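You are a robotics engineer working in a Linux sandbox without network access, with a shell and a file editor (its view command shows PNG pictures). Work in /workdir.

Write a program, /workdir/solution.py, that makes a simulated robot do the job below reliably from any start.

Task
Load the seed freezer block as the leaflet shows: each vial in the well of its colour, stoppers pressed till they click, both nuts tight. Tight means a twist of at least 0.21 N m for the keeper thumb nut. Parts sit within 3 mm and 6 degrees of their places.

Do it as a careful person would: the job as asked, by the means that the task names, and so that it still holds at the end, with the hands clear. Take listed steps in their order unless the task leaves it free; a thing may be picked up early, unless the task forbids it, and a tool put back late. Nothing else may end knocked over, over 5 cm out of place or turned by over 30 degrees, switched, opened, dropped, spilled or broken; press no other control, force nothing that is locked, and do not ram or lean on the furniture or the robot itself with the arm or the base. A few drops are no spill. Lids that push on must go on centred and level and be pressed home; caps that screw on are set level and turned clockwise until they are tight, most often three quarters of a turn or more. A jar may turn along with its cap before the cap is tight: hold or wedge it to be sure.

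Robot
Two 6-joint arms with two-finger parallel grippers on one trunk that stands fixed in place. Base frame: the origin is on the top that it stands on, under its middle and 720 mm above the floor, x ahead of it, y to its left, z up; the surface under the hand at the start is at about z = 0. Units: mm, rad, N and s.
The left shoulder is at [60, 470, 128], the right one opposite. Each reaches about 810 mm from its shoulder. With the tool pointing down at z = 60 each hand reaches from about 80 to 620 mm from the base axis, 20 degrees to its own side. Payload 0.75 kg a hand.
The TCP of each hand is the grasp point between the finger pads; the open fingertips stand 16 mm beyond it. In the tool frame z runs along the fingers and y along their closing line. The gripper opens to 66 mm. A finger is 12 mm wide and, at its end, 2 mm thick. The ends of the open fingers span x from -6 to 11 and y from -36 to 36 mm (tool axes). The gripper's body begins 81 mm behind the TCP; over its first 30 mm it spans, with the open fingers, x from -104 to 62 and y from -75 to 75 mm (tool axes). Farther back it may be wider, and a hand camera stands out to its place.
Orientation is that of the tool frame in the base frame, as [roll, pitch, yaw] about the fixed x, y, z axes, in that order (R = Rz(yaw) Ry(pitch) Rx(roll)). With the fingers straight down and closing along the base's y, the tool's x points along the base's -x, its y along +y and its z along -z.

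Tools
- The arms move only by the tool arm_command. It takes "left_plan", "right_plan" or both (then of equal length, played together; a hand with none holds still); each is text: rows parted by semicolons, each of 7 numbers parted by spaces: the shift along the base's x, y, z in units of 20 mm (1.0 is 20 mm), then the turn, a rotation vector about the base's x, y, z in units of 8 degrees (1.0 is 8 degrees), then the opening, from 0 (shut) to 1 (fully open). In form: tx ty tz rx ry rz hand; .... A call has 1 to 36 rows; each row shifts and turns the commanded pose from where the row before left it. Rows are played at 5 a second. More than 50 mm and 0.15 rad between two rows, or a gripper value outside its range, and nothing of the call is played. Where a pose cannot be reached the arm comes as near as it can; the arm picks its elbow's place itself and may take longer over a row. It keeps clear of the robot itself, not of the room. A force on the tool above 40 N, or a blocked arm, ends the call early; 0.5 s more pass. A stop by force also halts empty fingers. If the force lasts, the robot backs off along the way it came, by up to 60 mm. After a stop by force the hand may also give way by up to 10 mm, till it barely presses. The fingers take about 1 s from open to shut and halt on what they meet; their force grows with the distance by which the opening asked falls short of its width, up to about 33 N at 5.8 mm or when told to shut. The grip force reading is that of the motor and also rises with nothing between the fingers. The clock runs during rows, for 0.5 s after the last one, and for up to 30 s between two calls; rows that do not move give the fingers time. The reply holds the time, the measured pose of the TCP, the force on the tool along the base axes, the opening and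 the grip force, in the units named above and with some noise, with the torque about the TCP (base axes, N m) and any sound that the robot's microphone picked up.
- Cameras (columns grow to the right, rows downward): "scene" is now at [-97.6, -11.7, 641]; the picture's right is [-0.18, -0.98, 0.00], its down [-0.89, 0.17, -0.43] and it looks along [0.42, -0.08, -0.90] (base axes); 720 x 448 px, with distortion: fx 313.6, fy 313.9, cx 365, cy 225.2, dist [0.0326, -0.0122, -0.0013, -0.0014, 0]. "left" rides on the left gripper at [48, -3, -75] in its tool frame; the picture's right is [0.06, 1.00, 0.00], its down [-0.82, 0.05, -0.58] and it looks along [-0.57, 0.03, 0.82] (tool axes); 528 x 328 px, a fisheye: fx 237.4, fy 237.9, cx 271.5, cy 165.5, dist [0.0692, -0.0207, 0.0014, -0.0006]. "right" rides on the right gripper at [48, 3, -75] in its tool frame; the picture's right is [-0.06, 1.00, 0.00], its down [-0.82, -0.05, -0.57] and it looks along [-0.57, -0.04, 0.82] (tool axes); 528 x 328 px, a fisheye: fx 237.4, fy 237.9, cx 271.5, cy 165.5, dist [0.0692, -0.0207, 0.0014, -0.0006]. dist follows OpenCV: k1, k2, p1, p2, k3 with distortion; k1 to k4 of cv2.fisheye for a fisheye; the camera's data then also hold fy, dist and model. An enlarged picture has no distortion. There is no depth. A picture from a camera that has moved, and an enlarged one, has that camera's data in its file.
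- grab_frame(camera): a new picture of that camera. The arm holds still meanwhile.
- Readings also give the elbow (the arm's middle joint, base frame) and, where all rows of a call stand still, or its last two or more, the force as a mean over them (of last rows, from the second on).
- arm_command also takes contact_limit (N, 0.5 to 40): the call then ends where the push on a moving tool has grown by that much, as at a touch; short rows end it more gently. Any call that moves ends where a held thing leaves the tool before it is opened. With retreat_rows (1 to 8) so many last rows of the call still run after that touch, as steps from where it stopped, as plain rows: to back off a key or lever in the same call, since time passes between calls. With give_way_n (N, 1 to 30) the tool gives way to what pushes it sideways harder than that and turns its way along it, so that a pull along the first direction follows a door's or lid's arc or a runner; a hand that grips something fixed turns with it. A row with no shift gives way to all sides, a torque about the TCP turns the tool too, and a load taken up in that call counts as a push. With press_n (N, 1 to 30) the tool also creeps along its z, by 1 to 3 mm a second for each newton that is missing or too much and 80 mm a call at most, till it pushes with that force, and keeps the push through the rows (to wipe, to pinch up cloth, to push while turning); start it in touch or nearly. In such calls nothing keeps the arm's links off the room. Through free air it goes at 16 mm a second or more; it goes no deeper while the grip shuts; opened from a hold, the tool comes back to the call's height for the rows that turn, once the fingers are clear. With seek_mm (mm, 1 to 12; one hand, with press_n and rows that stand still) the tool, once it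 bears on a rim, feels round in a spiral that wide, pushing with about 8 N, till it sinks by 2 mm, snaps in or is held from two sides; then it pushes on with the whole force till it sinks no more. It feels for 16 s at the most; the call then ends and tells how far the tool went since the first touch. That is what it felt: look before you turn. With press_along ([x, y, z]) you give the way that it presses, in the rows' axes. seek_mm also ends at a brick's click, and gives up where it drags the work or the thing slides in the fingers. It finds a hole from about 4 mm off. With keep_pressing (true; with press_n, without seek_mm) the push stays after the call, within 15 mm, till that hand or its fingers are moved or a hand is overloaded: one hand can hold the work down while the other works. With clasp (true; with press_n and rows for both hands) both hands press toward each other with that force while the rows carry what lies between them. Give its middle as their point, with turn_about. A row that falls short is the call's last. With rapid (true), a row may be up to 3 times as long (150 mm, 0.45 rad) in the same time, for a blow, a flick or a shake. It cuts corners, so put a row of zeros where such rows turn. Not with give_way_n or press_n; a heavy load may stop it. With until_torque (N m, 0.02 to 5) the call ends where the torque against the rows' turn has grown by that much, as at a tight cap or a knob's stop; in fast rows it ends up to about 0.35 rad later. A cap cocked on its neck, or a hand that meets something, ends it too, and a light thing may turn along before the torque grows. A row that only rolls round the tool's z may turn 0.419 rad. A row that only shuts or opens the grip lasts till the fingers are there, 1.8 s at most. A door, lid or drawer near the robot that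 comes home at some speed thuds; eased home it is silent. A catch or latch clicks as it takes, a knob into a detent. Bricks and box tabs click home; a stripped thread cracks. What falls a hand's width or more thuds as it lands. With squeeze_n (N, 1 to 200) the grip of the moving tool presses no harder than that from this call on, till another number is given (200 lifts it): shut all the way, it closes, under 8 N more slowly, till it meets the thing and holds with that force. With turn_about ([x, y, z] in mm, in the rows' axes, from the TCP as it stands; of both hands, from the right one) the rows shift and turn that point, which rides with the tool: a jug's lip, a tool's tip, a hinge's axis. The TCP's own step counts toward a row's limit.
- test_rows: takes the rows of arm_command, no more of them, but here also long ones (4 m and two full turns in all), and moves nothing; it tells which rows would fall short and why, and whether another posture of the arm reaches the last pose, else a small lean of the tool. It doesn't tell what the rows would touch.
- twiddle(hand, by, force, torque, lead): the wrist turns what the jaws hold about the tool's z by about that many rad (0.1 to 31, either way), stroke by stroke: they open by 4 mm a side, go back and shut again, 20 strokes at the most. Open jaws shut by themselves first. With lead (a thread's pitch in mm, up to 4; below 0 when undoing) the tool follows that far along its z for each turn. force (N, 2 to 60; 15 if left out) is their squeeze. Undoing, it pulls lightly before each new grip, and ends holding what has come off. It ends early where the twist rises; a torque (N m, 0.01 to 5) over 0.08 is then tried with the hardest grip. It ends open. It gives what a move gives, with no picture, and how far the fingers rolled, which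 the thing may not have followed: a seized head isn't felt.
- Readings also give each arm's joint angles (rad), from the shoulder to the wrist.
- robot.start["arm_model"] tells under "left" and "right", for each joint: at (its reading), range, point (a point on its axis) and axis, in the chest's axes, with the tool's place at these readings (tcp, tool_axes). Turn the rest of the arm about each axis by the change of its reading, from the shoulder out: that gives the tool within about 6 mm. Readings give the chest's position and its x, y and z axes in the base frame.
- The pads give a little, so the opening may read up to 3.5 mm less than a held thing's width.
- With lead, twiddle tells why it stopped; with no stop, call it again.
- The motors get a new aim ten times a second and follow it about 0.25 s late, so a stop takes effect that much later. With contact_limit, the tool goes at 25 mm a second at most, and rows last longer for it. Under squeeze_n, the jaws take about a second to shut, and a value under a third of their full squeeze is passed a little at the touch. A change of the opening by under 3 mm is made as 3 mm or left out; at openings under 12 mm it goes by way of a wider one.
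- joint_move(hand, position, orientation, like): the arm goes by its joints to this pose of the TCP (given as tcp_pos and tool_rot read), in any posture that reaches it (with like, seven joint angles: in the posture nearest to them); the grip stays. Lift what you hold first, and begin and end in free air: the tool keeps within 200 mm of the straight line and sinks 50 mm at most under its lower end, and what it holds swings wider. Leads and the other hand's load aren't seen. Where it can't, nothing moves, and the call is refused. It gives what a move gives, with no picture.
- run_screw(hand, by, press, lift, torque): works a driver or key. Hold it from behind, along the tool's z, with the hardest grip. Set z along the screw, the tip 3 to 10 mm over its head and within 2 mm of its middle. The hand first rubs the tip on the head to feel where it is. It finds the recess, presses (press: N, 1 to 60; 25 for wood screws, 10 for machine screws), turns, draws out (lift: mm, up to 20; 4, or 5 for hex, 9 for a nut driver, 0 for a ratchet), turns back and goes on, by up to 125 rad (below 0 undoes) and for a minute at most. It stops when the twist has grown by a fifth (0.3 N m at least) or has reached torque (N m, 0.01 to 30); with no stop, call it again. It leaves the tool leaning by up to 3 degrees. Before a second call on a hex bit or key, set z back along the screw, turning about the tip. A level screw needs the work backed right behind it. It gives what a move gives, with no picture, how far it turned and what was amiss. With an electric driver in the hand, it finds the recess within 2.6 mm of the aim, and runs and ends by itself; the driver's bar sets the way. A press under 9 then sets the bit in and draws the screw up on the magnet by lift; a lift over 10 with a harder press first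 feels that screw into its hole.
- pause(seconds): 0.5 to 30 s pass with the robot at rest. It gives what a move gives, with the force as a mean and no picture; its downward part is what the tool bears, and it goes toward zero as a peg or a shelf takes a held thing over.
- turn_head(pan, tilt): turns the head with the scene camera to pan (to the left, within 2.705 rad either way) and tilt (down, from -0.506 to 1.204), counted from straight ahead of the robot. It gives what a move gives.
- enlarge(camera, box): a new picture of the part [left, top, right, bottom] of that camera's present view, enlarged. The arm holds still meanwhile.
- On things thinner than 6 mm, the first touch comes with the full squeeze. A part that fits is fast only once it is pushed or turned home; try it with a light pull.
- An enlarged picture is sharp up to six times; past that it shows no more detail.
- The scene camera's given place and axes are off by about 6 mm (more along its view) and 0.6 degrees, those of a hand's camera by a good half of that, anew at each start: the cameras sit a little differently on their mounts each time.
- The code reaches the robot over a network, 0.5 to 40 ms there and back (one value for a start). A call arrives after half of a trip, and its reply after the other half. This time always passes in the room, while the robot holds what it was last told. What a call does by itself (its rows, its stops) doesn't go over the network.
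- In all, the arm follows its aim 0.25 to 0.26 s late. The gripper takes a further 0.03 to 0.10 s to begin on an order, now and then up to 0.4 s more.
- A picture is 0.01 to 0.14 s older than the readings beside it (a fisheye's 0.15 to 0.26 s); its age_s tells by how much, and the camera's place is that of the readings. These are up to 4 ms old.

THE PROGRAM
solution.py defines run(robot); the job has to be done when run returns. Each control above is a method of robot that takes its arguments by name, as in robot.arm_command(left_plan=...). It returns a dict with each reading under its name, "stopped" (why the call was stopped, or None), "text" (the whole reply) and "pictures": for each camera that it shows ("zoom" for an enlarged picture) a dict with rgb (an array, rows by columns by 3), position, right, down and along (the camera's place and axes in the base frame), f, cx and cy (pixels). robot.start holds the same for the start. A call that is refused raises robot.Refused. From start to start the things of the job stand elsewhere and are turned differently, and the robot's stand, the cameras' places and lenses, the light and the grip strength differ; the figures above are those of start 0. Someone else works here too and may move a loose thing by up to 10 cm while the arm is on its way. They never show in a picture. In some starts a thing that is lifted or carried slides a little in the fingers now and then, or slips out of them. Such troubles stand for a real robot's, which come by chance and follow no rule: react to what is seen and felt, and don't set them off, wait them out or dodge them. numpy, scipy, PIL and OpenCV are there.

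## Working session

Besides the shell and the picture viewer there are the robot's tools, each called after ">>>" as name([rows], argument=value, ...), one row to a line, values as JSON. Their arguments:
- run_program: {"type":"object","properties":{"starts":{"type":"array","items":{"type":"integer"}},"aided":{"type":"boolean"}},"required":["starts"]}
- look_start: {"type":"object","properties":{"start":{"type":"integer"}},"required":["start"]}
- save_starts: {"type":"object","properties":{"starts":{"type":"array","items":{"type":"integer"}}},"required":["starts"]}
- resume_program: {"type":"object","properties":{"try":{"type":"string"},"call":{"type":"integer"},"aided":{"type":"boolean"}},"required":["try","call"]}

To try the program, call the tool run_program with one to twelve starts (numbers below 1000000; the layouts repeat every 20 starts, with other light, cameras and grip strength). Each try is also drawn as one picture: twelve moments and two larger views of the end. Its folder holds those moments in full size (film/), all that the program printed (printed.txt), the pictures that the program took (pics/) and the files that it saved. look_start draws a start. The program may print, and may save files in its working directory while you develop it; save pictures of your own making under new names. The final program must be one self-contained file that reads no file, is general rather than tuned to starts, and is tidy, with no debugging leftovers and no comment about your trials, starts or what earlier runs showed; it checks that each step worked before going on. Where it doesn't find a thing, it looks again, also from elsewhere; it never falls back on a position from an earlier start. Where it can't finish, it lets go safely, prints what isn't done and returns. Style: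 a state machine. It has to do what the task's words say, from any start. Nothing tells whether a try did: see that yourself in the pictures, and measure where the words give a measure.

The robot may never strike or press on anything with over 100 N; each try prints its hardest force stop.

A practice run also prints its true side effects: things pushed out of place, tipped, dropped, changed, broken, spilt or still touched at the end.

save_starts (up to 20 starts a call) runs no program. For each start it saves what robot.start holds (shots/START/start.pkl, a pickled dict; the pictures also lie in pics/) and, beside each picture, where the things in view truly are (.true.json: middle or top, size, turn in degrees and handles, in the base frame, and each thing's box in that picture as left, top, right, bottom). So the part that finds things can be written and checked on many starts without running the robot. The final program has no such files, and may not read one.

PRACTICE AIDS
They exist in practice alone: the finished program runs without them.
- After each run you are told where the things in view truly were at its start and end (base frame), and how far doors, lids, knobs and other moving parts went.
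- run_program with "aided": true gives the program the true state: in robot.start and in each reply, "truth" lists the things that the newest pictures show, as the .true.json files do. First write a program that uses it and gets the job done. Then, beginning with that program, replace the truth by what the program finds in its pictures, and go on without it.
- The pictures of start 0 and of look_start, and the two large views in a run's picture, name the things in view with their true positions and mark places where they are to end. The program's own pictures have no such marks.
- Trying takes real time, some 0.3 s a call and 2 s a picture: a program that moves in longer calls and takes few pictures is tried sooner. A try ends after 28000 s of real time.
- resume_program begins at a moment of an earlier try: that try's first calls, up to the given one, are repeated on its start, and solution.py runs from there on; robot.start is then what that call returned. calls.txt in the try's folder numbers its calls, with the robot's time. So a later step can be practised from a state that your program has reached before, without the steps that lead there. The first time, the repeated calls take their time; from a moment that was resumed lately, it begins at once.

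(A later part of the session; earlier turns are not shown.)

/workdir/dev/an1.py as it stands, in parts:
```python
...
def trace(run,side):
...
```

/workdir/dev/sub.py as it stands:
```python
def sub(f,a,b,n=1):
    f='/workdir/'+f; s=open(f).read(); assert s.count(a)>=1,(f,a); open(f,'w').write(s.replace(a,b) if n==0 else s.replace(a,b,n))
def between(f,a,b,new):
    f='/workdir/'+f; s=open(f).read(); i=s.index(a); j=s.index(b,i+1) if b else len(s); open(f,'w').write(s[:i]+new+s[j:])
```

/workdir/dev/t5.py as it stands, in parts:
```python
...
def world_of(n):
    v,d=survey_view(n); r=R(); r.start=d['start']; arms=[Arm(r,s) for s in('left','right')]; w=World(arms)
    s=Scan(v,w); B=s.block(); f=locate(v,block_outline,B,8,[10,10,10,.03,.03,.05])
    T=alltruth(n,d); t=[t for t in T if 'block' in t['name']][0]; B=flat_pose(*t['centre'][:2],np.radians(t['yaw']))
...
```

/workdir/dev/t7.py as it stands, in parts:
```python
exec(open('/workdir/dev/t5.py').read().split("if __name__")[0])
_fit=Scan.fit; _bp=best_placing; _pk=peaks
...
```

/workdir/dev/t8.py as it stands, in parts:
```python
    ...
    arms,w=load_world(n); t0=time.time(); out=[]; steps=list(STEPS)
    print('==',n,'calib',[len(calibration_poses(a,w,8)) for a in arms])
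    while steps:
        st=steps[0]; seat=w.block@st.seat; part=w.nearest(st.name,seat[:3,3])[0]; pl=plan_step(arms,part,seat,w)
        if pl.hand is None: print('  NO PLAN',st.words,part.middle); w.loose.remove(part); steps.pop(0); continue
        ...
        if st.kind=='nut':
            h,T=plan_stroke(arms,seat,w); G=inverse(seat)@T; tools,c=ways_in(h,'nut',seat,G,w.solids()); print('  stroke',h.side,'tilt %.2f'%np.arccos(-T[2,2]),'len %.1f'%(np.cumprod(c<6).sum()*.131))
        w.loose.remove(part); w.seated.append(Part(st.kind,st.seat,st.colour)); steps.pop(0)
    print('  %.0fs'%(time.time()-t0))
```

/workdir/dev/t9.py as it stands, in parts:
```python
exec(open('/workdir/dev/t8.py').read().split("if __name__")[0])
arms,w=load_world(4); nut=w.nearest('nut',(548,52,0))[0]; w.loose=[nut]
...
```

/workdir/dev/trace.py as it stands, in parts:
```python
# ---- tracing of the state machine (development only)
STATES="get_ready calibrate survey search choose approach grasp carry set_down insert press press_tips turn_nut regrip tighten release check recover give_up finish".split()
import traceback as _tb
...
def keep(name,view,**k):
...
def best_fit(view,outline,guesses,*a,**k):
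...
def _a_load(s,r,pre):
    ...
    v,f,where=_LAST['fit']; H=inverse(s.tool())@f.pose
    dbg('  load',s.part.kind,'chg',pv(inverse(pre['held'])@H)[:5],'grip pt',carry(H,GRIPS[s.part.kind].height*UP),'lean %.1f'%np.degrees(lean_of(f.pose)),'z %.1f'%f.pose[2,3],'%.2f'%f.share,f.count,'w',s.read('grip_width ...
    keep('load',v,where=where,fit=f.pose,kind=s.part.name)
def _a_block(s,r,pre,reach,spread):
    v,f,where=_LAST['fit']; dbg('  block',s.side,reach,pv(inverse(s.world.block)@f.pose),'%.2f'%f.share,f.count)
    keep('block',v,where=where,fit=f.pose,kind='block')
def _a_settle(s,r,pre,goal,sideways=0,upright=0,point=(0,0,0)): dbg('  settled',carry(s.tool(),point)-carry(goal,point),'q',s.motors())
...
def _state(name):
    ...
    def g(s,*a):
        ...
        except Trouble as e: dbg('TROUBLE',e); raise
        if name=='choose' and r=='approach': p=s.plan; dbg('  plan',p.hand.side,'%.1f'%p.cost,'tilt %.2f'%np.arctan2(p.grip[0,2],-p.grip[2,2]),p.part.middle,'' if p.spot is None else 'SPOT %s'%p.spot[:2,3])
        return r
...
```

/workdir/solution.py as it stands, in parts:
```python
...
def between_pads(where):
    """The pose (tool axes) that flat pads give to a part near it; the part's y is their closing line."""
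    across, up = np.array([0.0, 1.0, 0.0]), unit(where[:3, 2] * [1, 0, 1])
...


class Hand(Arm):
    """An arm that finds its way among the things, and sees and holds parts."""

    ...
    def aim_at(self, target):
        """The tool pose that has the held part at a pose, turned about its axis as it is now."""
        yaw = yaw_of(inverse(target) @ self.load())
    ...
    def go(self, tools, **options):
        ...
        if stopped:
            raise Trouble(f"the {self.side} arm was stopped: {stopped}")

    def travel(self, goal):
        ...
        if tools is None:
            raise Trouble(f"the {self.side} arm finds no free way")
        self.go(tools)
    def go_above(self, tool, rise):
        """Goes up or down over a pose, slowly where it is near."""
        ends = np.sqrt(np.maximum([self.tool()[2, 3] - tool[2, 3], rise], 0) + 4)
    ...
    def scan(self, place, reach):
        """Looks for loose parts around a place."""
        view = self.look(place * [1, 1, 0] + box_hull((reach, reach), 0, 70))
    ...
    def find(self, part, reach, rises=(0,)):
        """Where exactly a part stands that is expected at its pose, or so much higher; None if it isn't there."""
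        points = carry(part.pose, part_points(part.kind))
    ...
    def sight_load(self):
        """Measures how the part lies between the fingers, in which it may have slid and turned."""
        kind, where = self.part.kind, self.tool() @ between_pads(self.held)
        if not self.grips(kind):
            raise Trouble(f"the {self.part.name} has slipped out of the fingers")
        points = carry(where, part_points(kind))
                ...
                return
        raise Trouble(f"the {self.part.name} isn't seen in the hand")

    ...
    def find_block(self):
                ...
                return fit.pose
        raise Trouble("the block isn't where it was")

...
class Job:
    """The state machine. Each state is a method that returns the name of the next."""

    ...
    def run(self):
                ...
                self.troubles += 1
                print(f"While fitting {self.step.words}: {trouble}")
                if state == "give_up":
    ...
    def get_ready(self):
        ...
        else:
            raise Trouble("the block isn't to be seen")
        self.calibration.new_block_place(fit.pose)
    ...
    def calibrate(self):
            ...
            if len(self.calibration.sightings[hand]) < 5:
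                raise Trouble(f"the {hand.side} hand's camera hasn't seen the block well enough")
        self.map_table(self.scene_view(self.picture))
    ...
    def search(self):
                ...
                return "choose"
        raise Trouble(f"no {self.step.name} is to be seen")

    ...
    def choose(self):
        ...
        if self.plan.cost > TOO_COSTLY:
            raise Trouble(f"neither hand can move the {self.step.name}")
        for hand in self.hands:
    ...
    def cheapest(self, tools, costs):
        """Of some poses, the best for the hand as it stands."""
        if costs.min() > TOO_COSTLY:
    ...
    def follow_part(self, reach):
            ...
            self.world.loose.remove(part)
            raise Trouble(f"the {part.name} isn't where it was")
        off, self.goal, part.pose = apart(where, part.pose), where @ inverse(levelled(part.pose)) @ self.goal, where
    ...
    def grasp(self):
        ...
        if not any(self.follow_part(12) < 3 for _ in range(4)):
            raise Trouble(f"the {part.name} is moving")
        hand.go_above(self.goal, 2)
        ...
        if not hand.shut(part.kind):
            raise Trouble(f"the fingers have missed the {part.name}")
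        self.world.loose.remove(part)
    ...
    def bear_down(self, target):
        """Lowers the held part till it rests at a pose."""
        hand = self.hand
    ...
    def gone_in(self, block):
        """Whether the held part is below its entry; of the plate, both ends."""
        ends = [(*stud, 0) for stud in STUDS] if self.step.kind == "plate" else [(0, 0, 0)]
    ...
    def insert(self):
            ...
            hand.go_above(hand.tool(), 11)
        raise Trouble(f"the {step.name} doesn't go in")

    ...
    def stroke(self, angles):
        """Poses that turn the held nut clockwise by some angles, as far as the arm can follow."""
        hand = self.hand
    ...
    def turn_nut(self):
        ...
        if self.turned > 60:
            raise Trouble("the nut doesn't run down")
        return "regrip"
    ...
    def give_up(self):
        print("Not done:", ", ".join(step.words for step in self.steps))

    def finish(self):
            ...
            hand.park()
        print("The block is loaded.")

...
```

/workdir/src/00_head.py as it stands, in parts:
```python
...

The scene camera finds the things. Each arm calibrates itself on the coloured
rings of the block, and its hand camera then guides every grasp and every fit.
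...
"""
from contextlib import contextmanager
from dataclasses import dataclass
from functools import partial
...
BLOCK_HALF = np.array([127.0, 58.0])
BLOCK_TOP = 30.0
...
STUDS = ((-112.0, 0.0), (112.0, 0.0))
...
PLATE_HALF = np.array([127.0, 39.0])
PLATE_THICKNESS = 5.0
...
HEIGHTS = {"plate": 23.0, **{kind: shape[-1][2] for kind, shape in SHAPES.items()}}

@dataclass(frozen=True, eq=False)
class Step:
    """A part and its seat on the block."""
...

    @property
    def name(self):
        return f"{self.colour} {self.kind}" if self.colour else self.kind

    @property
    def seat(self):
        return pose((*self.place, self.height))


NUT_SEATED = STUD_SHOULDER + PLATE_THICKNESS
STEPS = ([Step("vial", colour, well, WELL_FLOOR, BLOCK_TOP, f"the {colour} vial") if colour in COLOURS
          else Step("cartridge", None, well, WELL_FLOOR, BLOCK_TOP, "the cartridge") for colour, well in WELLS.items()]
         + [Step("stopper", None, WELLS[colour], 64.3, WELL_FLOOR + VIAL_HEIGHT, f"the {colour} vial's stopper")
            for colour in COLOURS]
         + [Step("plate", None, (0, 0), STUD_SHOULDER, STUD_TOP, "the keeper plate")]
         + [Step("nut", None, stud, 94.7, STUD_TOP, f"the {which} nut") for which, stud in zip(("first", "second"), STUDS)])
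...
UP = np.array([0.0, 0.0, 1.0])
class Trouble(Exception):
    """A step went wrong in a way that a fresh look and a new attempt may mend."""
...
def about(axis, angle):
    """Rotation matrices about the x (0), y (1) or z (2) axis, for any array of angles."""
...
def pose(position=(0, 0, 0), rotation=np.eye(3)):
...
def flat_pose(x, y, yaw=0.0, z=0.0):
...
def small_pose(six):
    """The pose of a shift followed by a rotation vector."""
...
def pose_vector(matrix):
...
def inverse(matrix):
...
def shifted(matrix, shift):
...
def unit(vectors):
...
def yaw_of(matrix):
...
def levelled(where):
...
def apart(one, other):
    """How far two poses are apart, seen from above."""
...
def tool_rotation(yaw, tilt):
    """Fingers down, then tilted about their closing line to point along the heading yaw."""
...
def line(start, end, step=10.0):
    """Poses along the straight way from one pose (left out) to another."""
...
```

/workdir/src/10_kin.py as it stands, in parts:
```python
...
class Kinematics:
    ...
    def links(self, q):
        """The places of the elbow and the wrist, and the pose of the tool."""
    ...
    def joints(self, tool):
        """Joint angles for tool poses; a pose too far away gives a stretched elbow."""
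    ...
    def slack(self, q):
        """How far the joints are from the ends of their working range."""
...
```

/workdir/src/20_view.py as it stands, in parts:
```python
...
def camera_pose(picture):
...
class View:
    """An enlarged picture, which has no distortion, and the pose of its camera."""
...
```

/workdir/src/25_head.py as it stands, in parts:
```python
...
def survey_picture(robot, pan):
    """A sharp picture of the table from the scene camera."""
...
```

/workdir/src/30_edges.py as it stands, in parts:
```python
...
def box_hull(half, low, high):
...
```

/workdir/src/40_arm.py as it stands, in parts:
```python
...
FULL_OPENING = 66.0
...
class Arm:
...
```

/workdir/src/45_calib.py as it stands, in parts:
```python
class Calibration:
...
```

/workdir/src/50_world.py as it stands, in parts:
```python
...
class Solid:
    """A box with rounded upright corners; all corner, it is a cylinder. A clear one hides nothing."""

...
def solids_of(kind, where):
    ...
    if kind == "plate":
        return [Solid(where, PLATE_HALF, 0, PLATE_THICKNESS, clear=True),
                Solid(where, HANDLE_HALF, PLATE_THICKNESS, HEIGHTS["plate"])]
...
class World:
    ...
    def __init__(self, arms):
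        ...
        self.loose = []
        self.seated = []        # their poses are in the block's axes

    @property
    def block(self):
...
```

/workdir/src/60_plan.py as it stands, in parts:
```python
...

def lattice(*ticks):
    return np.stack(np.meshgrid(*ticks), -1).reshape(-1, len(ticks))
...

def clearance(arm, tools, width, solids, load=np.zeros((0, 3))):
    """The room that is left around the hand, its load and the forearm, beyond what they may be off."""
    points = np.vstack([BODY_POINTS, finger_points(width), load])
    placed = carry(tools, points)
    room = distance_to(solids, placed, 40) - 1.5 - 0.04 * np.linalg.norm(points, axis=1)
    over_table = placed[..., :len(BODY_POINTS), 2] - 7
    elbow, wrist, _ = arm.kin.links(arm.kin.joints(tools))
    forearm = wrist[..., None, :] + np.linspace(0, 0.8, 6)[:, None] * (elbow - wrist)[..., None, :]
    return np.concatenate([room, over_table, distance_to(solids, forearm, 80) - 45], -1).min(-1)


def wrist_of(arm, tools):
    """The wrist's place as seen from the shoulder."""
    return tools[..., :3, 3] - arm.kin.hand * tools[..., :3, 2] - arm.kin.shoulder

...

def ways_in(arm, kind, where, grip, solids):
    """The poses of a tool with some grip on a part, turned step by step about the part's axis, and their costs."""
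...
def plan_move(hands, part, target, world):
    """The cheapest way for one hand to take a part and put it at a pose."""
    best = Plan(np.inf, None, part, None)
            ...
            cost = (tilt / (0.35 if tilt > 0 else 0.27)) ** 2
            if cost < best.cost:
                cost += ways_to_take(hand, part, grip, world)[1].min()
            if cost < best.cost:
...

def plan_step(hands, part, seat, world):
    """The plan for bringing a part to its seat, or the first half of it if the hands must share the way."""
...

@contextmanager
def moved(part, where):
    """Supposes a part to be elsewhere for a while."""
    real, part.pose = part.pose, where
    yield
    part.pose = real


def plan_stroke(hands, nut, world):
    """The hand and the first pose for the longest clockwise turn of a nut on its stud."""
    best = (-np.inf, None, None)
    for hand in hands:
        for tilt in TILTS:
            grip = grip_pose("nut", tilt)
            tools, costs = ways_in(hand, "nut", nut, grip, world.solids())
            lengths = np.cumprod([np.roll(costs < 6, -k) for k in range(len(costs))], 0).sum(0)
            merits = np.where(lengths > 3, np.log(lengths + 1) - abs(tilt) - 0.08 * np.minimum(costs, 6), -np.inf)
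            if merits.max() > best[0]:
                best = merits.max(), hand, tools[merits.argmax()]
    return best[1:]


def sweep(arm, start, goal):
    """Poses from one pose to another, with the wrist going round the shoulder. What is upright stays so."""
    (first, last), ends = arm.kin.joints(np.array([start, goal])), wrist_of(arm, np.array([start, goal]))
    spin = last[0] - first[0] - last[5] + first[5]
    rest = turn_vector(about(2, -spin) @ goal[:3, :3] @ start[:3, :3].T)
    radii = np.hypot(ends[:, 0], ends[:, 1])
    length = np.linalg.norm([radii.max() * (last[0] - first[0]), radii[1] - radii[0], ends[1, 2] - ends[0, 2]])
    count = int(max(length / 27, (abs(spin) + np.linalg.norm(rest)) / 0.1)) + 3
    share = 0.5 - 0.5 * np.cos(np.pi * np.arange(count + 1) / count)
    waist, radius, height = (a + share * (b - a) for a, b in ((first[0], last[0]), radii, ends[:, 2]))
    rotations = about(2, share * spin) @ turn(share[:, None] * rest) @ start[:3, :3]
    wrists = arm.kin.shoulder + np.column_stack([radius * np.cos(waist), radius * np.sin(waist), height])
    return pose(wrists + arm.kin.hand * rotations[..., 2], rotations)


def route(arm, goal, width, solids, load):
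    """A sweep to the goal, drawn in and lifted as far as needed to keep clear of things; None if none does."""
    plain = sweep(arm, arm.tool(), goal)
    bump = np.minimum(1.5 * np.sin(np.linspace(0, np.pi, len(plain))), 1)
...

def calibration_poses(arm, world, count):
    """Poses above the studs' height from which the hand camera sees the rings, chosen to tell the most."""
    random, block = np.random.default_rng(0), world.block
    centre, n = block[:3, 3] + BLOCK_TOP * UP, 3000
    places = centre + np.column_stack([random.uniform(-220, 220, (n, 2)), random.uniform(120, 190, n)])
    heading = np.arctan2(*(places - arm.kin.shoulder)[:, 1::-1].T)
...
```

```bash
cd /workdir
python3 - <<'E'
exec(open('/workdir/dev/sub.py').read())
f='src/00_head.py'
sub(f,'from contextlib import contextmanager','from contextlib import contextmanager, suppress')
between(f,'    @property\n    def seat(self):','NUT_SEATED =','''    @property
    def seat(self):
        return pose((*self.place, self.height))

    @property
    def home(self):
        """The part's pose in the end; a nut has then run down its stud."""
        return pose((*self.place, NUT_SEATED if self.kind == "nut" else self.height))


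''')
sub(f,'WELLS[colour], 64.3,','WELLS[colour], 64.5,')
f='src/50_world.py'
sub(f,'''    """A box with rounded upright corners; all corner, it is a cylinder. A clear one hides nothing."""''','''    """A box with rounded upright corners; all corner, it is a cylinder. A clear one is taken to hide nothing."""''')
sub(f,'Solid(where, PLATE_HALF, 0, PLATE_THICKNESS, clear=True)','Solid(where, PLATE_HALF, 0, PLATE_THICKNESS)')
sub(f,'''        self.seated = []        # their poses are in the block's axes
''','''        self.seated = []        # their poses are in the block's axes
        self.bad_poses = []     # of a tool, from which the present step has failed
''')
f='src/60_plan.py'
between(f,'def clearance(','def wrist_of(','''def clearance(arm, tools, width, solids, load=np.zeros((0, 3))):
    """The room that is left around the hand, its load and the forearm, beyond what they may be off."""
    points = np.vstack([BODY_POINTS, finger_points(width), load])
    placed = carry(tools, points)
    room = distance_to(solids, placed, 40) - 1.5 - 0.04 * np.linalg.norm(points, axis=1)
    over_table = placed[..., :len(BODY_POINTS), 2] - 7
    barred = cylinder(flat_pose(*arm.kin.shoulder[:2]), 128, -50, 100)      # the robot keeps its fingers out of this
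    off_base = distance_to([barred], carry(tools, finger_points(width)), 40)
    elbow, wrist, _ = arm.kin.links(arm.kin.joints(tools))
    forearm = wrist[..., None, :] + np.linspace(0, 0.8, 6)[:, None] * (elbow - wrist)[..., None, :]
    return np.concatenate([room, over_table, off_base, distance_to(solids, forearm, 80) - 45], -1).min(-1)


''')
between(f,'def ways_in(','@dataclass\nclass Plan','''def ways_in(arm, part, where, grip, world):
    """The poses of a tool with some grip on a part at a pose, turned step by step about its axis, and their costs."""
    tools = where @ pose(rotation=about(2, CLOCKWISE[::24] if part.kind == "plate" else CLOCKWISE)) @ grip
    costs = strain(arm, tools)
    fit = np.isfinite(costs)
    if fit.any():
        rises = (CARRY_HEIGHT - where[2, 3]) * np.array([0, 0.1, 0.25, 0.5, 1])
        way = raised(arm, tools[fit][:, None], rises)
        reached = arm.kin.slack(arm.kin.joints(way)).min(1) > 0.03
        room = clearance(arm, way, GRIPS[part.kind].opening, world.solids(without=[part])).min(1)
        costs[fit] += np.where(reached, 4 * np.exp(-room / 2.5), np.inf)
    for bad in world.bad_poses:
        costs += 6 * np.exp(-((pose_vector(inverse(bad) @ tools) / [25, 25, 25, 0.3, 0.3, 0.6]) ** 2).sum(1))
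    return tools, costs


def ways_to_take(arm, part, grip, world):
    return ways_in(arm, part, part.pose, grip, world)


def ways_to_put(arm, part, where, grip, world):
    """As ways_in. A nut over the block must have room for its first turn as well."""
    tools, costs = ways_in(arm, part, where, grip, world)
    if part.kind == "nut" and where[2, 3] > BLOCK_TOP:
        costs = costs + 0.2 * np.max([np.roll(costs, -k) for k in range(8)], 0)
    return tools, costs


''')
sub(f,'''    """The cheapest way for one hand to take a part and put it at a pose."""''','''    """The cheapest way for one hand to take a part and, if a pose is given, to put it there."""''')
sub(f,'''            if cost < best.cost:
                cost += ways_to_put(''','''            if cost < best.cost and target is not None:
                cost += ways_to_put(''')
between(f,'def plan_step(','def sweep(','''@contextmanager
def moved(part, where):
    """Supposes a part to be elsewhere for a while."""
    real, part.pose = part.pose, where
    yield
    part.pose = real


def plan_relay(hands, part, seat, world):
    """The plan for moving a part to a spot from which it is easy to bring to its seat, with the cost of both."""
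    def farther_shoulder(places):
        return np.max([np.linalg.norm(places - hand.kin.shoulder, axis=1) for hand in hands], 0)

    best = Plan(np.inf, None, part, None)
    for spot in islice(free_spots(part, world, farther_shoulder), 14 if part.kind == "plate" else 4):
        first = plan_move(hands, part, spot, world)
        if first.cost + 3 < best.cost:
            with moved(part, spot):
                cost = first.cost + 3 + plan_move(hands, part, seat, world).cost
            if cost < best.cost:
                best = Plan(cost, first.hand, part, first.grip, spot)
    return best


def plan_step(hands, part, seat, world):
    """The plan for bringing a part to its seat, or the first half of it if it must be set down on the way."""
    direct = plan_move(hands, part, seat, world)
    return direct if direct.cost < 9 else min(direct, plan_relay(hands, part, seat, world), key=lambda plan: plan.cost)


def plan_clearing(hands, steps, world):
    """The plan for moving a part aside that would be hemmed in by the next step, or None."""
    loaded = copy(world)
    loaded.seated = world.seated + [Part(steps[0].kind, steps[0].home)]
    for part in world.loose:
        later = [step for step in steps[1:] if step.name == part.name]
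        if later and distance_to(solids_of("block", world.block), part.middle, 200) < 130:
            cost = plan_move(hands, part, None, loaded).cost
            if cost > 12 and plan_move(hands, part, None, world).cost < cost - 3:
                plan = plan_relay(hands, part, world.block @ later[-1].seat, world)
                if plan.cost < TOO_COSTLY:
                    return plan
    return None


def plan_stroke(hands, nut, world):
    """The hand and the first pose for the longest clockwise turn of a nut on its stud."""
    best = (-np.inf, None, None)
    for hand in hands:
        for tilt in TILTS:
            tools, costs = ways_to_take(hand, nut, grip_pose("nut", tilt), world)
            lengths = np.cumprod([np.roll(costs < 6, -k) for k in range(len(costs))], 0).sum(0)
            merits = np.where(lengths > 3, np.log(lengths + 1) - abs(tilt) - 0.08 * np.minimum(costs, 6), -np.inf)
            if merits.max() > best[0]:
                best = merits.max(), hand, tools[merits.argmax()]
    if best[1] is None:
        raise Trouble("neither hand has room to turn the nut")
    return best[1:]


''')
sub('src/00_head.py','from dataclasses','from copy import copy\nfrom dataclasses')
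sub(f,'''def calibration_poses(arm, world, count):''','''def calibration_poses(arm, world, count, random):''')
sub(f,'''    random, block = np.random.default_rng(0), world.block
    centre, n = block[:3, 3] + BLOCK_TOP * UP, 3000
''','''    block, n = world.block, 3000
    centre = block[:3, 3] + BLOCK_TOP * UP
''')
E
cat > src/70_hand.py <<'E'


# ---------------------------------------------------------------- the hands

def between_pads(where):
    """The pose (tool axes) that flat pads give to a part near it; the part's y is their closing line."""
    across, up = np.array([0.0, 1.0, 0.0]), unit(where[:3, 2] * [1, 0, 1])
    return pose(where[:3, 3] * [1, 0, 1], np.column_stack([np.cross(across, up), across, up]))


class Hand(Arm):
    """An arm that finds its way among the things, and sees and holds parts."""

    def __init__(self, robot, side):
        super().__init__(robot, side)
        self.world = None
        self.part = None        # what it holds
        self.held = None        # the pose of that in the tool's axes
        self.block = None       # the block's pose as this hand saw it last

    def load(self):
        return self.tool() @ self.held

    def aim_at(self, target):
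        """The tool pose that has the held part at a pose, turned about its axis as it is now."""
        yaw = yaw_of(inverse(target) @ self.load())
        if self.part.kind == "plate":
            yaw = np.pi * np.round(yaw / np.pi)
        return target @ flat_pose(0, 0, yaw) @ inverse(self.held)

    def cheapest(self, tools, costs):
        """Of some poses, the best for the hand as it stands."""
        if costs.min() > TOO_COSTLY:
            raise Trouble(f"the {self.side} hand has no room")
        return tools[np.argmin(costs + 0.1 * np.abs(self.kin.joints(tools)[:, 5] - self.motors()[5]))]

    # motion

    def go(self, tools, **options):
        stopped = self.follow(tools, **options)
        if stopped:
            raise Trouble(f"the {self.side} arm was stopped: {stopped}")
        if np.linalg.norm((self.tool() - tools[-1])[:3, 3]) > 25:
            raise Trouble(f"the {self.side} arm has fallen short")

    def travel(self, goal):
        load = carry(self.held, part_points(self.part.kind)) if self.part else np.zeros((0, 3))
        tools = route(self, goal, self.opening, self.world.solids(), load)
        if tools is None:
            raise Trouble(f"the {self.side} arm finds no free way")
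        self.go(tools)

    def go_above(self, tool, rise):
        """Goes up or down over a pose, slowly where it is near."""
        ends = np.sqrt(np.maximum([self.tool()[2, 3] - tool[2, 3], rise], 0) + 4)
        rises = np.linspace(*ends, int(abs(ends[1] - ends[0]) / 1.1) + 2)[1:] ** 2 - 4
        self.go(raised(self, tool, rises))

    def lift(self):
        tool = self.tool()
        lowest = carry(self.load(), part_points(self.part.kind))[:, 2].min() if self.part else tool[2, 3] - 20
        if lowest < CARRY_HEIGHT - 8:
            self.go_above(tool, CARRY_HEIGHT - lowest)

    def park(self):
        rest = pose(self.kin.shoulder + [230, 0, 100], tool_rotation(0, 0))
        if apart(self.tool(), rest) > 20:
            self.lift()
            self.travel(rest)

    # holding

    def grips(self, kind):
        """Whether the fingers are shut on something of a part's width."""
        return self.opening == 0 and abs(self.read("grip_width") - GRIPS[kind].width) < 3

    def holds_well(self):
        x, _, z = carry(self.held, GRIPS[self.part.kind].height * UP)
        return abs(x - 2.5) < 5 and z < 13.5

    def shut_on(self, part):
        self.open_to(0, 2)
        if not self.grips(part.kind):
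            raise Trouble(f"the fingers have missed the {part.name}")
        self.part, self.held = part, between_pads(inverse(self.tool()) @ part.pose)

    def let_go(self):
        if self.part:
            self.part.pose = levelled(self.load())
        self.open_to(GRIPS[self.part.kind].opening if self.part else max(self.opening, 40), 2)
        self.part = self.held = None

    def bring_over(self, target):
        """Carries the held part to above a pose. Returns the tool's pose at that."""
        self.lift()
        goal = self.cheapest(*ways_to_put(self, self.part, target, inverse(self.held), self.world))
        self.travel(raised(self, goal, CARRY_HEIGHT - target[2, 3]))
        self.sight_load()
        return goal

    def bear_down(self, target):
        """Lowers the held part till it rests at a pose."""
        for force in (1.5, 3.5, 6):
            self.go(line(self.tool(), self.aim_at(shifted(target, -UP)), 3), push=-force * UP)
            if self.load()[2, 3] < target[2, 3] + 1:
                break

    def set_down(self, spot):
        part = self.part
        self.go_above(self.aim_at(spot), 8)
        self.bear_down(shifted(spot, -1.5 * UP))
        self.let_go()
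        part.pose[2, 3] = 0
        self.world.loose.append(part)
        self.lift()

    def put_aside(self):
        """Sets the held part down on the nearest free spot."""
        here, part = self.load()[:3, 3], self.part
        spots = free_spots(part, self.world, lambda places: np.linalg.norm(places - here, axis=1))
        for spot in islice(spots, 60):
            if ways_to_put(self, part, spot, inverse(self.held), self.world)[1].min() < 6:
                self.bring_over(spot)
                return self.set_down(spot)
        raise Trouble(f"there is no free spot for the {part.name}")

    # sight

    def scan(self, place, reach):
        """Looks for loose parts around a place."""
        view = self.look(place * [1, 1, 0] + box_hull((reach, reach), 0, 70))
        self.world.update(Scan(view, self.world, place, reach))

    def find(self, part, reach, rises=(0,)):
        """Where exactly a part stands that is expected at its pose, or so much higher; None if it isn't there."""
        points = carry(part.pose, part_points(part.kind))
        view = self.look(np.vstack([points + shift for shift in box_hull((reach + 6, reach + 6), -3, 6 + max(rises))]),
                         self.world.solids(without=[part]))
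        spread = [reach, reach, 1.5, 0.005, 0.005, 0.04 if part.kind == "plate" else 0.001]
        fit = best_fit(view, OUTLINES[part.name], part.pose, reach, spread, variants=pose(np.outer(rises, UP)))
        return levelled(fit.pose) if fit.share > 0.6 and fit.count > 30 else None

    def sight_load(self):
        """Measures how the part lies between the fingers, in which it may have slid and turned."""
        kind, where = self.part.kind, self.tool() @ between_pads(self.held)
        if not self.grips(kind):
            raise Trouble(f"the {self.part.name} has slipped out of the fingers")
        points = carry(where, part_points(kind))
        view = self.look(np.vstack([points + shift for shift in box_hull((12, 12), -12, 12)]), self.world.solids())
        pivot, plane = pose(GRIPS[kind].height * UP), self.tool()[:3, [0, 2]].T
        spread = [3, 0.8, 3, 0.015, 0.05, 0.015 if kind == "plate" else 0.001]
        for reach, turns in ((5, (0, -0.06, 0.06)), (12, (0, -0.1, 0.1, -0.2, 0.2, -0.3, 0.3))):
            variants = pivot @ pose(rotation=about(1, turns)) @ inverse(pivot)
            fit = best_fit(view, OUTLINES[self.part.name], where, reach, spread, plane, variants)
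            if fit.share > 0.5:
                self.held = inverse(self.tool()) @ fit.pose
                return
        raise Trouble(f"the {self.part.name} isn't seen in the hand")

    def sight_block(self, outline, reach, spread):
        block = self.world.block
        solids = self.world.solids(without=["block"]) + (solids_of(self.part.kind, self.load()) if self.part else [])
        view = self.look(carry(block, box_hull(BLOCK_HALF + reach, BLOCK_TOP, BLOCK_TOP + 20)), solids)
        return view, best_fit(view, outline, block, reach, spread)

    def find_block(self):
        """Measures the block's pose from where the hand is."""
        for reach in (4, 25):
            _, fit = self.sight_block(block_outline, reach, [reach, reach, 2, 0.004, 0.004, 0.004 * reach])
            if fit.share > 0.55 and fit.count > 40:
                self.block = fit.pose
                self.world.places["block"] = flat_pose(*fit.pose[:2, 3], yaw_of(fit.pose))
                return
        raise Trouble("the block isn't where it was")
E
cat > src/80_job.py <<'E'


# ---------------------------------------------------------------- the job

# Where to try next, around the aim, when a part doesn't go in.
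PECKS = np.array([(0, 0), (0, 0), (1, 0), (-1, 0), (0, 1), (0, -1), (1.4, 1.4), (-1.4, -1.4), (-1.4, 1.4), (1.4, -1.4)])
PRESS_FORCES = (6, 10, 14, 18, 21, 24)
NUT_PITCH = 1.0
NUT_TWIST = 0.43        # as the wrist's motor reads it; twice what is asked
MOST_TROUBLES = 10      # in one step


class Job:
    """The state machine. Each state is a method that returns the name of the next."""

    def __init__(self, robot):
        self.robot = robot
        self.hands = [Hand(robot, side) for side in ("left", "right")]
        self.world = World(self.hands)
        for hand in self.hands:
            hand.world = self.world
        self.calibration = Calibration(self.hands)
        self.random = np.random.default_rng(0)
        self.picture = None     # the first survey
        self.calibrated = False
        self.steps = list(STEPS)
        self.plan = None
        self.goal = None        # the tool pose that is being made for
        self.begin_step()

    def begin_step(self):
        self.troubles = 0
        self.at_seat = False    # whether the part may have been left on its seat
        self.presses = 0
        self.turned = 0.0
        self.firm = False       # whether the stopper has clicked, or the nut is tight
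        self.world.bad_poses = []

    def run(self):
        state = "get_ready"
        while state:
            try:
                state = getattr(self, state)()
            except (Trouble, self.robot.Refused) as trouble:
                self.troubles += 1
                print(f"While fitting {self.step.words}: {trouble}")
                state = "recover" if self.troubles < MOST_TROUBLES else "give_up"

    @property
    def step(self):
        return self.steps[0]

    @property
    def hand(self):
        return self.plan.hand

    @property
    def seat(self):
        return self.world.block @ self.step.seat

    def park(self, but=None):
        for hand in self.hands:
            if hand is not but:
                hand.park()

    # getting to know the table

    def scene_view(self, picture):
        return View(picture, camera_pose(picture) @ small_pose(self.calibration.scene_error))

    def find_rings(self, view):
        where = Scan(view, self.world).block()
        fit = where is not None and locate(view, rings_outline, where, 8, [10, 10, 10, 0.03, 0.03, 0.05])
        return fit if fit and fit.share > 0.4 else None

    def map_table(self, view):
        scan = Scan(view, self.world)
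        self.world.table = scan.table()
        found = {"rack": scan.rack(), "leaflet": scan.leaflet()}
        self.world.places.update({name: where for name, where in found.items() if where is not None})
        self.world.loose = []
        self.world.update(scan)

    def get_ready(self):
        self.park()
        for pan in (0.0, 0.4, -0.4):
            self.picture = survey_picture(self.robot, pan)
            view = self.scene_view(self.picture)
            fit = self.find_rings(view)
            if fit:
                self.calibration.new_block_place(fit.pose)
                self.calibration.add("scene", camera_pose(self.picture), view, fit)
                self.calibration.solve()
                self.world.places["block"] = self.calibration.block
                self.map_table(self.scene_view(self.picture))
                return "calibrate"
        raise Trouble("the block isn't to be seen")

    def calibrate(self):
        for hand in self.hands:
            sightings = self.calibration.sightings[hand]
            for tool in calibration_poses(hand, self.world, 8, self.random) if len(sightings) < 6 else ():
                hand.travel(tool)
                view, fit = hand.sight_block(rings_outline, 40 if len(sightings) < 3 else 15, [10, 10, 10, 0.07, 0.07, 0.07])
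                if fit.share > 0.7 and fit.count > 120:
                    self.calibration.add(hand, hand.motors(), view, fit)
                    self.calibration.solve()
                    self.world.places["block"] = self.calibration.block
            hand.park()
            if len(sightings) < 6:
                raise Trouble(f"the {hand.side} hand's camera hasn't seen the block well enough")
        self.map_table(self.scene_view(self.picture))
        self.calibrated = True
        return "choose"

    def survey(self, pan):
        """Looks at the whole table again."""
        self.park()
        view = self.scene_view(survey_picture(self.robot, pan))
        fit = self.find_rings(view)
        if fit and (apart(fit.pose, self.world.block) > 4 or abs(yaw_of(inverse(fit.pose) @ self.world.block)) > 0.03):
            self.world.places["block"] = flat_pose(*fit.pose[:2, 3], yaw_of(fit.pose))
        self.world.update(Scan(view, self.world))

    def search(self):
        """Looks for a missing part with the scene camera, also turned aside, and then with the hands' cameras."""
        for pan in (0.0, 0.4, -0.4):
            self.survey(pan)
            if self.candidates():
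                return "choose"
        for hand in self.hands:
            for reach, heading in lattice([230, 400, 520], [-0.2, 0.3, 0.75, 1.15]):
                heading *= -np.sign(hand.kin.shoulder[1])
                place = hand.kin.shoulder * [1, 1, 0] + about(2, heading) @ [reach, 0, 0]
                tool = pose(place + 170 * UP, tool_rotation(heading, reach / 1500))
                if clearance(hand, tool, FULL_OPENING, self.world.solids()) > 10:
                    hand.travel(tool)
                    hand.scan(place, 150)
                    if self.candidates():
                        return "choose"
            hand.park()
        self.troubles += MOST_TROUBLES / 2
        raise Trouble(f"no {self.step.name} is to be seen")

    # taking a part

    def candidates(self):
        return self.world.nearest(self.step.name, self.seat[:3, 3])

    def choose(self):
        if not self.candidates():
            return "search"
        plans = (plan_step(self.hands, part, self.seat, self.world) for part in self.candidates()[:2])
        plan = plan_clearing(self.hands, self.steps, self.world) or min(plans, key=lambda plan: plan.cost)
        if plan.cost > TOO_COSTLY:
            raise Trouble(f"neither hand can move the {self.step.name}")
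        self.plan = plan
        self.park(but=self.hand)
        return "sight_studs" if self.step.kind == "plate" and plan.spot is None else "approach"

    def hover_over_seat(self, rise):
        hand = self.hand
        tool = hand.cheapest(*ways_to_put(hand, self.plan.part, self.seat, self.plan.grip, self.world))
        hand.lift()
        hand.travel(raised(hand, tool, max(CARRY_HEIGHT - self.step.height, rise)))
        hand.go_above(tool, rise)

    def sight_studs(self):
        """The plate will hide the block, so the hand looks at that first, from where it will hold the plate."""
        self.hover_over_seat(30)
        self.hand.find_block()
        return "approach"

    def approach(self):
        hand, part = self.hand, self.plan.part
        self.goal, expected = hand.cheapest(*ways_to_take(hand, part, self.plan.grip, self.world)), part.pose
        hand.lift()
        hand.opening = FULL_OPENING
        hand.travel(raised(hand, self.goal, CARRY_HEIGHT - part.pose[2, 3] / 2))
        hand.scan(part.middle, 160 if part.kind == "plate" else 110)
        if part not in self.world.loose or apart(part.pose, expected) > 10:
            self.troubles += 0.5
            return "choose" if self.troubles < MOST_TROUBLES else "give_up"
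        goal = hand.cheapest(*ways_to_take(hand, part, self.plan.grip, self.world))
        if np.linalg.norm(pose_vector(inverse(goal) @ self.goal)[3:]) > 0.2:
            hand.travel(raised(hand, goal, CARRY_HEIGHT - part.pose[2, 3] / 2))
        self.goal = goal
        return "grasp"

    def follow_part(self, reach):
        """Looks at the part to be gripped and aims anew. Returns how far it was off."""
        part = self.plan.part
        where = self.hand.find(part, reach)
        if where is None:
            self.world.loose = [other for other in self.world.loose if other is not part]
            self.goal = None
            raise Trouble(f"the {part.name} isn't where it was")
        off, self.goal, part.pose = apart(where, part.pose), where @ inverse(levelled(part.pose)) @ self.goal, where
        return off

    def close_in(self):
        """From just above the part, brings the fingers round it by sight and shuts them."""
        hand, part = self.hand, self.plan.part
        if not any(self.follow_part(12) < 3 for _ in range(4)):
            raise Trouble(f"the {part.name} is moving")
        hand.go_above(self.goal, 2)
        for _ in range(3):
            hand.settle(self.goal, 1.0, 1.2)
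            if self.follow_part(5) < 1.2:
                break
        if np.linalg.norm((hand.tool() - self.goal)[:3, 3]) > 5:
            raise Trouble(f"the fingers don't get round the {part.name}")
        hand.shut_on(part)

    def grasp(self):
        hand, part = self.hand, self.plan.part
        hand.opening = GRIPS[part.kind].opening
        hand.go_above(self.goal, clear_of(part.kind))
        self.close_in()
        self.world.loose.remove(part)
        self.goal = None
        hand.lift()
        hand.sight_load()
        return "carry"

    # putting it in its place

    def carry(self):
        spot = self.plan.spot
        self.goal = self.hand.bring_over(self.seat if spot is None else spot)
        return "insert" if spot is None else "set_down"

    def set_down(self):
        self.hand.set_down(self.plan.spot)
        return "choose"

    def gone_in(self):
        """Whether the held part is below its entry; of the plate, both ends."""
        ends = [(*stud, 0) for stud in STUDS] if self.step.kind == "plate" else [(0, 0, 0)]
        return carry(inverse(self.hand.block) @ self.hand.load(), ends)[:, 2].max() < self.step.entry - 2.7

    def insert(self):
        hand, step = self.hand, self.step
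        depth = step.entry - step.height
        hand.sounds, self.at_seat, self.turned = "", True, 0.0
        for peck in PECKS * (1 if step.kind in ("nut", "plate") else 1.8):
            hand.go_above(hand.aim_at(self.seat), depth + (24 if step.kind == "nut" else 13))
            if step.kind != "plate":
                hand.find_block()
            hand.sight_load()
            seat = hand.block @ step.seat @ flat_pose(*peck)
            hand.settle(hand.aim_at(shifted(seat, (depth + 3.5) * UP)), 0.55, 1.5, hand.held[:3, 3])
            for deep, force in ((min(depth, 7), 0.5), (min(depth + 1.5, 9), 2.5)):
                hand.go(line(hand.tool(), hand.aim_at(shifted(seat, (depth - deep) * UP)), 2.5), push=-force * UP)
                if self.gone_in():
                    hand.bear_down(hand.block @ step.seat)
                    return self.fastening() if hand.holds_well() else "release"
        raise Trouble(f"the {step.name} doesn't go in")

    def fastening(self):
        return {"stopper": "press", "nut": "turn_nut"}.get(self.step.kind, "release")

    def press(self):
        hand, aim = self.hand, self.hand.tool()
        for force in PRESS_FORCES:
            if "snap" in hand.sounds or hand.press(shifted(aim, (hand.tool() - aim)[2, 3] * UP), force):
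                break
        hand.follow([hand.tool()], push=0 * UP)
        self.presses += 1
        self.firm = "snap" in hand.sounds
        return "release"

    def stroke(self, angles):
        """Poses that turn the held nut clockwise by some angles, as far as the arm can follow."""
        hand = self.hand
        nut = pose(hand.load()[:3, 3])
        screw = pose(np.outer(angles, -UP) * NUT_PITCH / (2 * np.pi), about(2, -angles))
        tools = nut @ screw @ inverse(nut) @ hand.tool()
        room = clearance(hand, shifted(tools, 5 * UP), GRIPS["nut"].width, self.world.solids())
        return tools[:np.cumprod((strain(hand, tools) < 6) & (room > 0)).sum()]

    def turn_nut(self):
        hand, tools = self.hand, self.stroke(-CLOCKWISE[1:])
        stopped = len(tools) and hand.follow(tools, push=-UP, until_torque=0.15)
        self.turned += 0.5 + len(tools) * -CLOCKWISE[1]
        if stopped and hand.load()[2, 3] < NUT_SEATED + 2:
            return "tighten"
        if self.turned > 70:
            self.turned = 40
            self.troubles += 2
            raise Trouble("the nut doesn't run down")
        return "regrip"

    def tighten(self):
        hand, twists = self.hand, [0.0]
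        for tool in self.stroke(np.arange(1, 20) * 0.04):
            hand.follow([tool], push=0 * UP)
            twists.append(hand.motor_torques()[5] / -tool[2, 2])
            if np.mean(twists[-2:]) > NUT_TWIST:
                self.firm = True
                return "release"
        return "regrip"

    def regrip(self):
        """Takes a new hold of a stopper or a nut that is on its seat."""
        hand, part = self.hand, self.plan.part
        if hand.part:
            hand.let_go()
            hand.go_above(hand.tool(), clear_of(part.kind))
        if part.kind == "nut":
            self.plan.hand, self.goal = plan_stroke(self.hands, part, self.world)
        else:
            self.goal = hand.cheapest(*ways_to_take(hand, part, self.plan.grip, self.world))
        self.park(but=self.hand)
        self.hand.opening = GRIPS[part.kind].opening
        self.hand.travel(raised(self.hand, self.goal, clear_of(part.kind)))
        self.close_in()
        return self.fastening()

    def release(self):
        self.hand.let_go()
        self.hand.go_above(self.hand.tool(), clear_of(self.step.kind))
        return "check"

    def check(self):
        """Looks at the seat: the part is home, or needs more work there, or has to be taken again."""
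        step, part = self.step, self.plan.part
        home = part.pose = self.world.block @ step.home
        part.pose = self.hand.find(part, 5, np.arange(0, step.entry - home[2, 3] + 1, 5))
        if part.pose is None:
            self.at_seat, part.pose = False, home
            raise Trouble(f"the {part.name} isn't on its seat")
        if apart(part.pose, home) > 3 or part.pose[2, 3] > step.height + 3.5:
            self.at_seat = False
            self.world.loose.append(part)
            raise Trouble(f"the {part.name} sits badly")
        if step.kind in ("stopper", "nut") and not self.firm:
            if self.presses >= 3:
                self.presses = 0
                self.troubles += MOST_TROUBLES / 2
                raise Trouble("the stopper doesn't click")
            return "regrip"
        self.world.seated.append(Part(step.kind, step.home, step.colour))
        self.steps.pop(0)
        self.begin_step()
        return "choose" if self.steps else "finish"

    # troubles and ends

    def recover(self):
        """Gets clear, and takes up the step again from what is then seen."""
        if self.goal is not None:
            self.world.bad_poses.append(self.goal)
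        self.goal = None
        for hand in self.hands:
            fastened = self.turned or self.firm
            if hand.opening == 0 and (fastened or not hand.part or not hand.grips(hand.part.kind)):
                hand.let_go()
            hand.lift()
        if not self.calibrated:
            return "get_ready"
        if self.plan and self.hand.part:
            self.at_seat = False
            self.survey(0.0)
            if self.troubles < 2 and self.hand.part.kind != "plate":
                return "carry"
            self.hand.put_aside()
        elif self.at_seat:
            self.hover_over_seat(clear_of(self.step.kind) + 12)
            return "check"
        else:
            self.survey(0.0)
        return "choose"

    def give_up(self):
        for hand in self.hands:
            with suppress(Trouble, self.robot.Refused):
                if hand.part and hand.grips(hand.part.kind) and not (self.turned or self.firm):
                    hand.put_aside()
            with suppress(Trouble, self.robot.Refused):
                hand.let_go()
                hand.park()
        print("Not done:", ", ".join(step.words for step in self.steps))

    def finish(self):
        with suppress(Trouble, self.robot.Refused):
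            self.park()
        print("The block is loaded.")


def run(robot):
    Job(robot).run()
E
python3 - <<'E'
exec(open('/workdir/dev/sub.py').read())
sub('src/60_plan.py','def lattice(','''def clear_of(kind):
    """How far above its grip on a part the hand is clear of that."""
    return HEIGHTS[kind] - GRIPS[kind].height + 26


def lattice(''')
sub('dev/trace.py','survey search choose approach','search choose sight_studs approach')
sub('dev/trace.py','def _a_block(s,r,pre,reach,spread):','def _a_block(s,r,pre,outline,reach,spread):')
sub('dev/trace.py',"keep('block',v,where=where,fit=f.pose,kind='block')","keep('block',v,where=where,fit=f.pose,kind='rings' if outline is rings_outline else 'block')")
sub('dev/trace.py',"r=='approach'","r in('approach','sight_studs')")
sub('dev/t5.py','locate(v,block_outline','locate(v,rings_outline')
sub('dev/t8.py','calibration_poses(a,w,8)','calibration_poses(a,w,8,np.random.default_rng(0))')
sub('dev/t8.py',"pl=plan_step(arms,part,seat,w)","pl=plan_clearing(arms,steps,w) or plan_step(arms,part,seat,w); part=pl.part")
sub('dev/t8.py',"h,T=plan_stroke(arms,seat,w); G=inverse(seat)@T; tools,c=ways_in(h,'nut',seat,G,w.solids());","part.pose=seat; h,T=plan_stroke(arms,part,w); G=inverse(seat)@T; tools,c=ways_in(h,part,seat,G,w);")
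sub('dev/t8.py',"Part(st.kind,st.seat,","Part(st.kind,st.home,")
E
./build.sh dev/trace.py && (python3 dev/t8.py 0 2 4 > tmp/p1.txt 2>&1 & python3 dev/t8.py 9 34 39 > tmp/p2.txt 2>&1; wait; cat tmp/p1.txt tmp/p2.txt | cut -c1-150)
```

```text
== 0 calib [8, 8]
  the first nut                left 4.8 tilt 0.42 take c0.2 e0.91 cl20 put c0.0 e1.64 cl15 [540.  74.] RELAY [150. -12.] 
  stroke right tilt 0.00 len 5.5
  stroke left tilt 0.00 len 5.6
  3s
== 2 calib [8, 8]
  the keeper plate             right 3.1 tilt 0.00 take c0.0 e1.16 cl31 put c0.0 e1.29 cl31 [ 485. -216.] RELAY [174. -12.] 
  stroke left tilt 0.30 len 2.6
  stroke left tilt 0.00 len 5.6
  4s
== 4 calib [8, 8]
  the red vial's stopper       left 17.8 tilt 0.62 take c13.8 e1.31 cl-3 put c0.8 e1.52 cl4 [604. 253.]  
  the keeper plate             left 12.1 tilt 0.52 take c6.4 e0.64 cl0 put c0.5 e1.70 cl14 [548.  52.] RELAY [150. -12.] 
  the keeper plate             right 6.0 tilt 0.42 take c0.3 e1.47 cl31 put c1.1 e0.78 cl20 [ 558. -352.] RELAY [102. 156.] 
  stroke left tilt 0.42 len 2.0
  stroke left tilt 0.00 len 5.6
  8s
== 9 calib [8, 8]
  stroke left tilt 0.00 len 5.6
  stroke right tilt 0.15 len 2.8
  4s
== 34 calib [8, 8]
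  stroke left tilt 0.00 len 5.5
  stroke right tilt 0.42 len 1.8
  3s
== 39 calib [8, 8]
  stroke left tilt 0.00 len 5.5
  the second nut               left 75.5 tilt -0.30 take c73.6 e2.44 cl-7 put c0.7 e1.20 cl6 [188. 476.]  
  stroke left tilt 0.00 len 5.6
  5s
```

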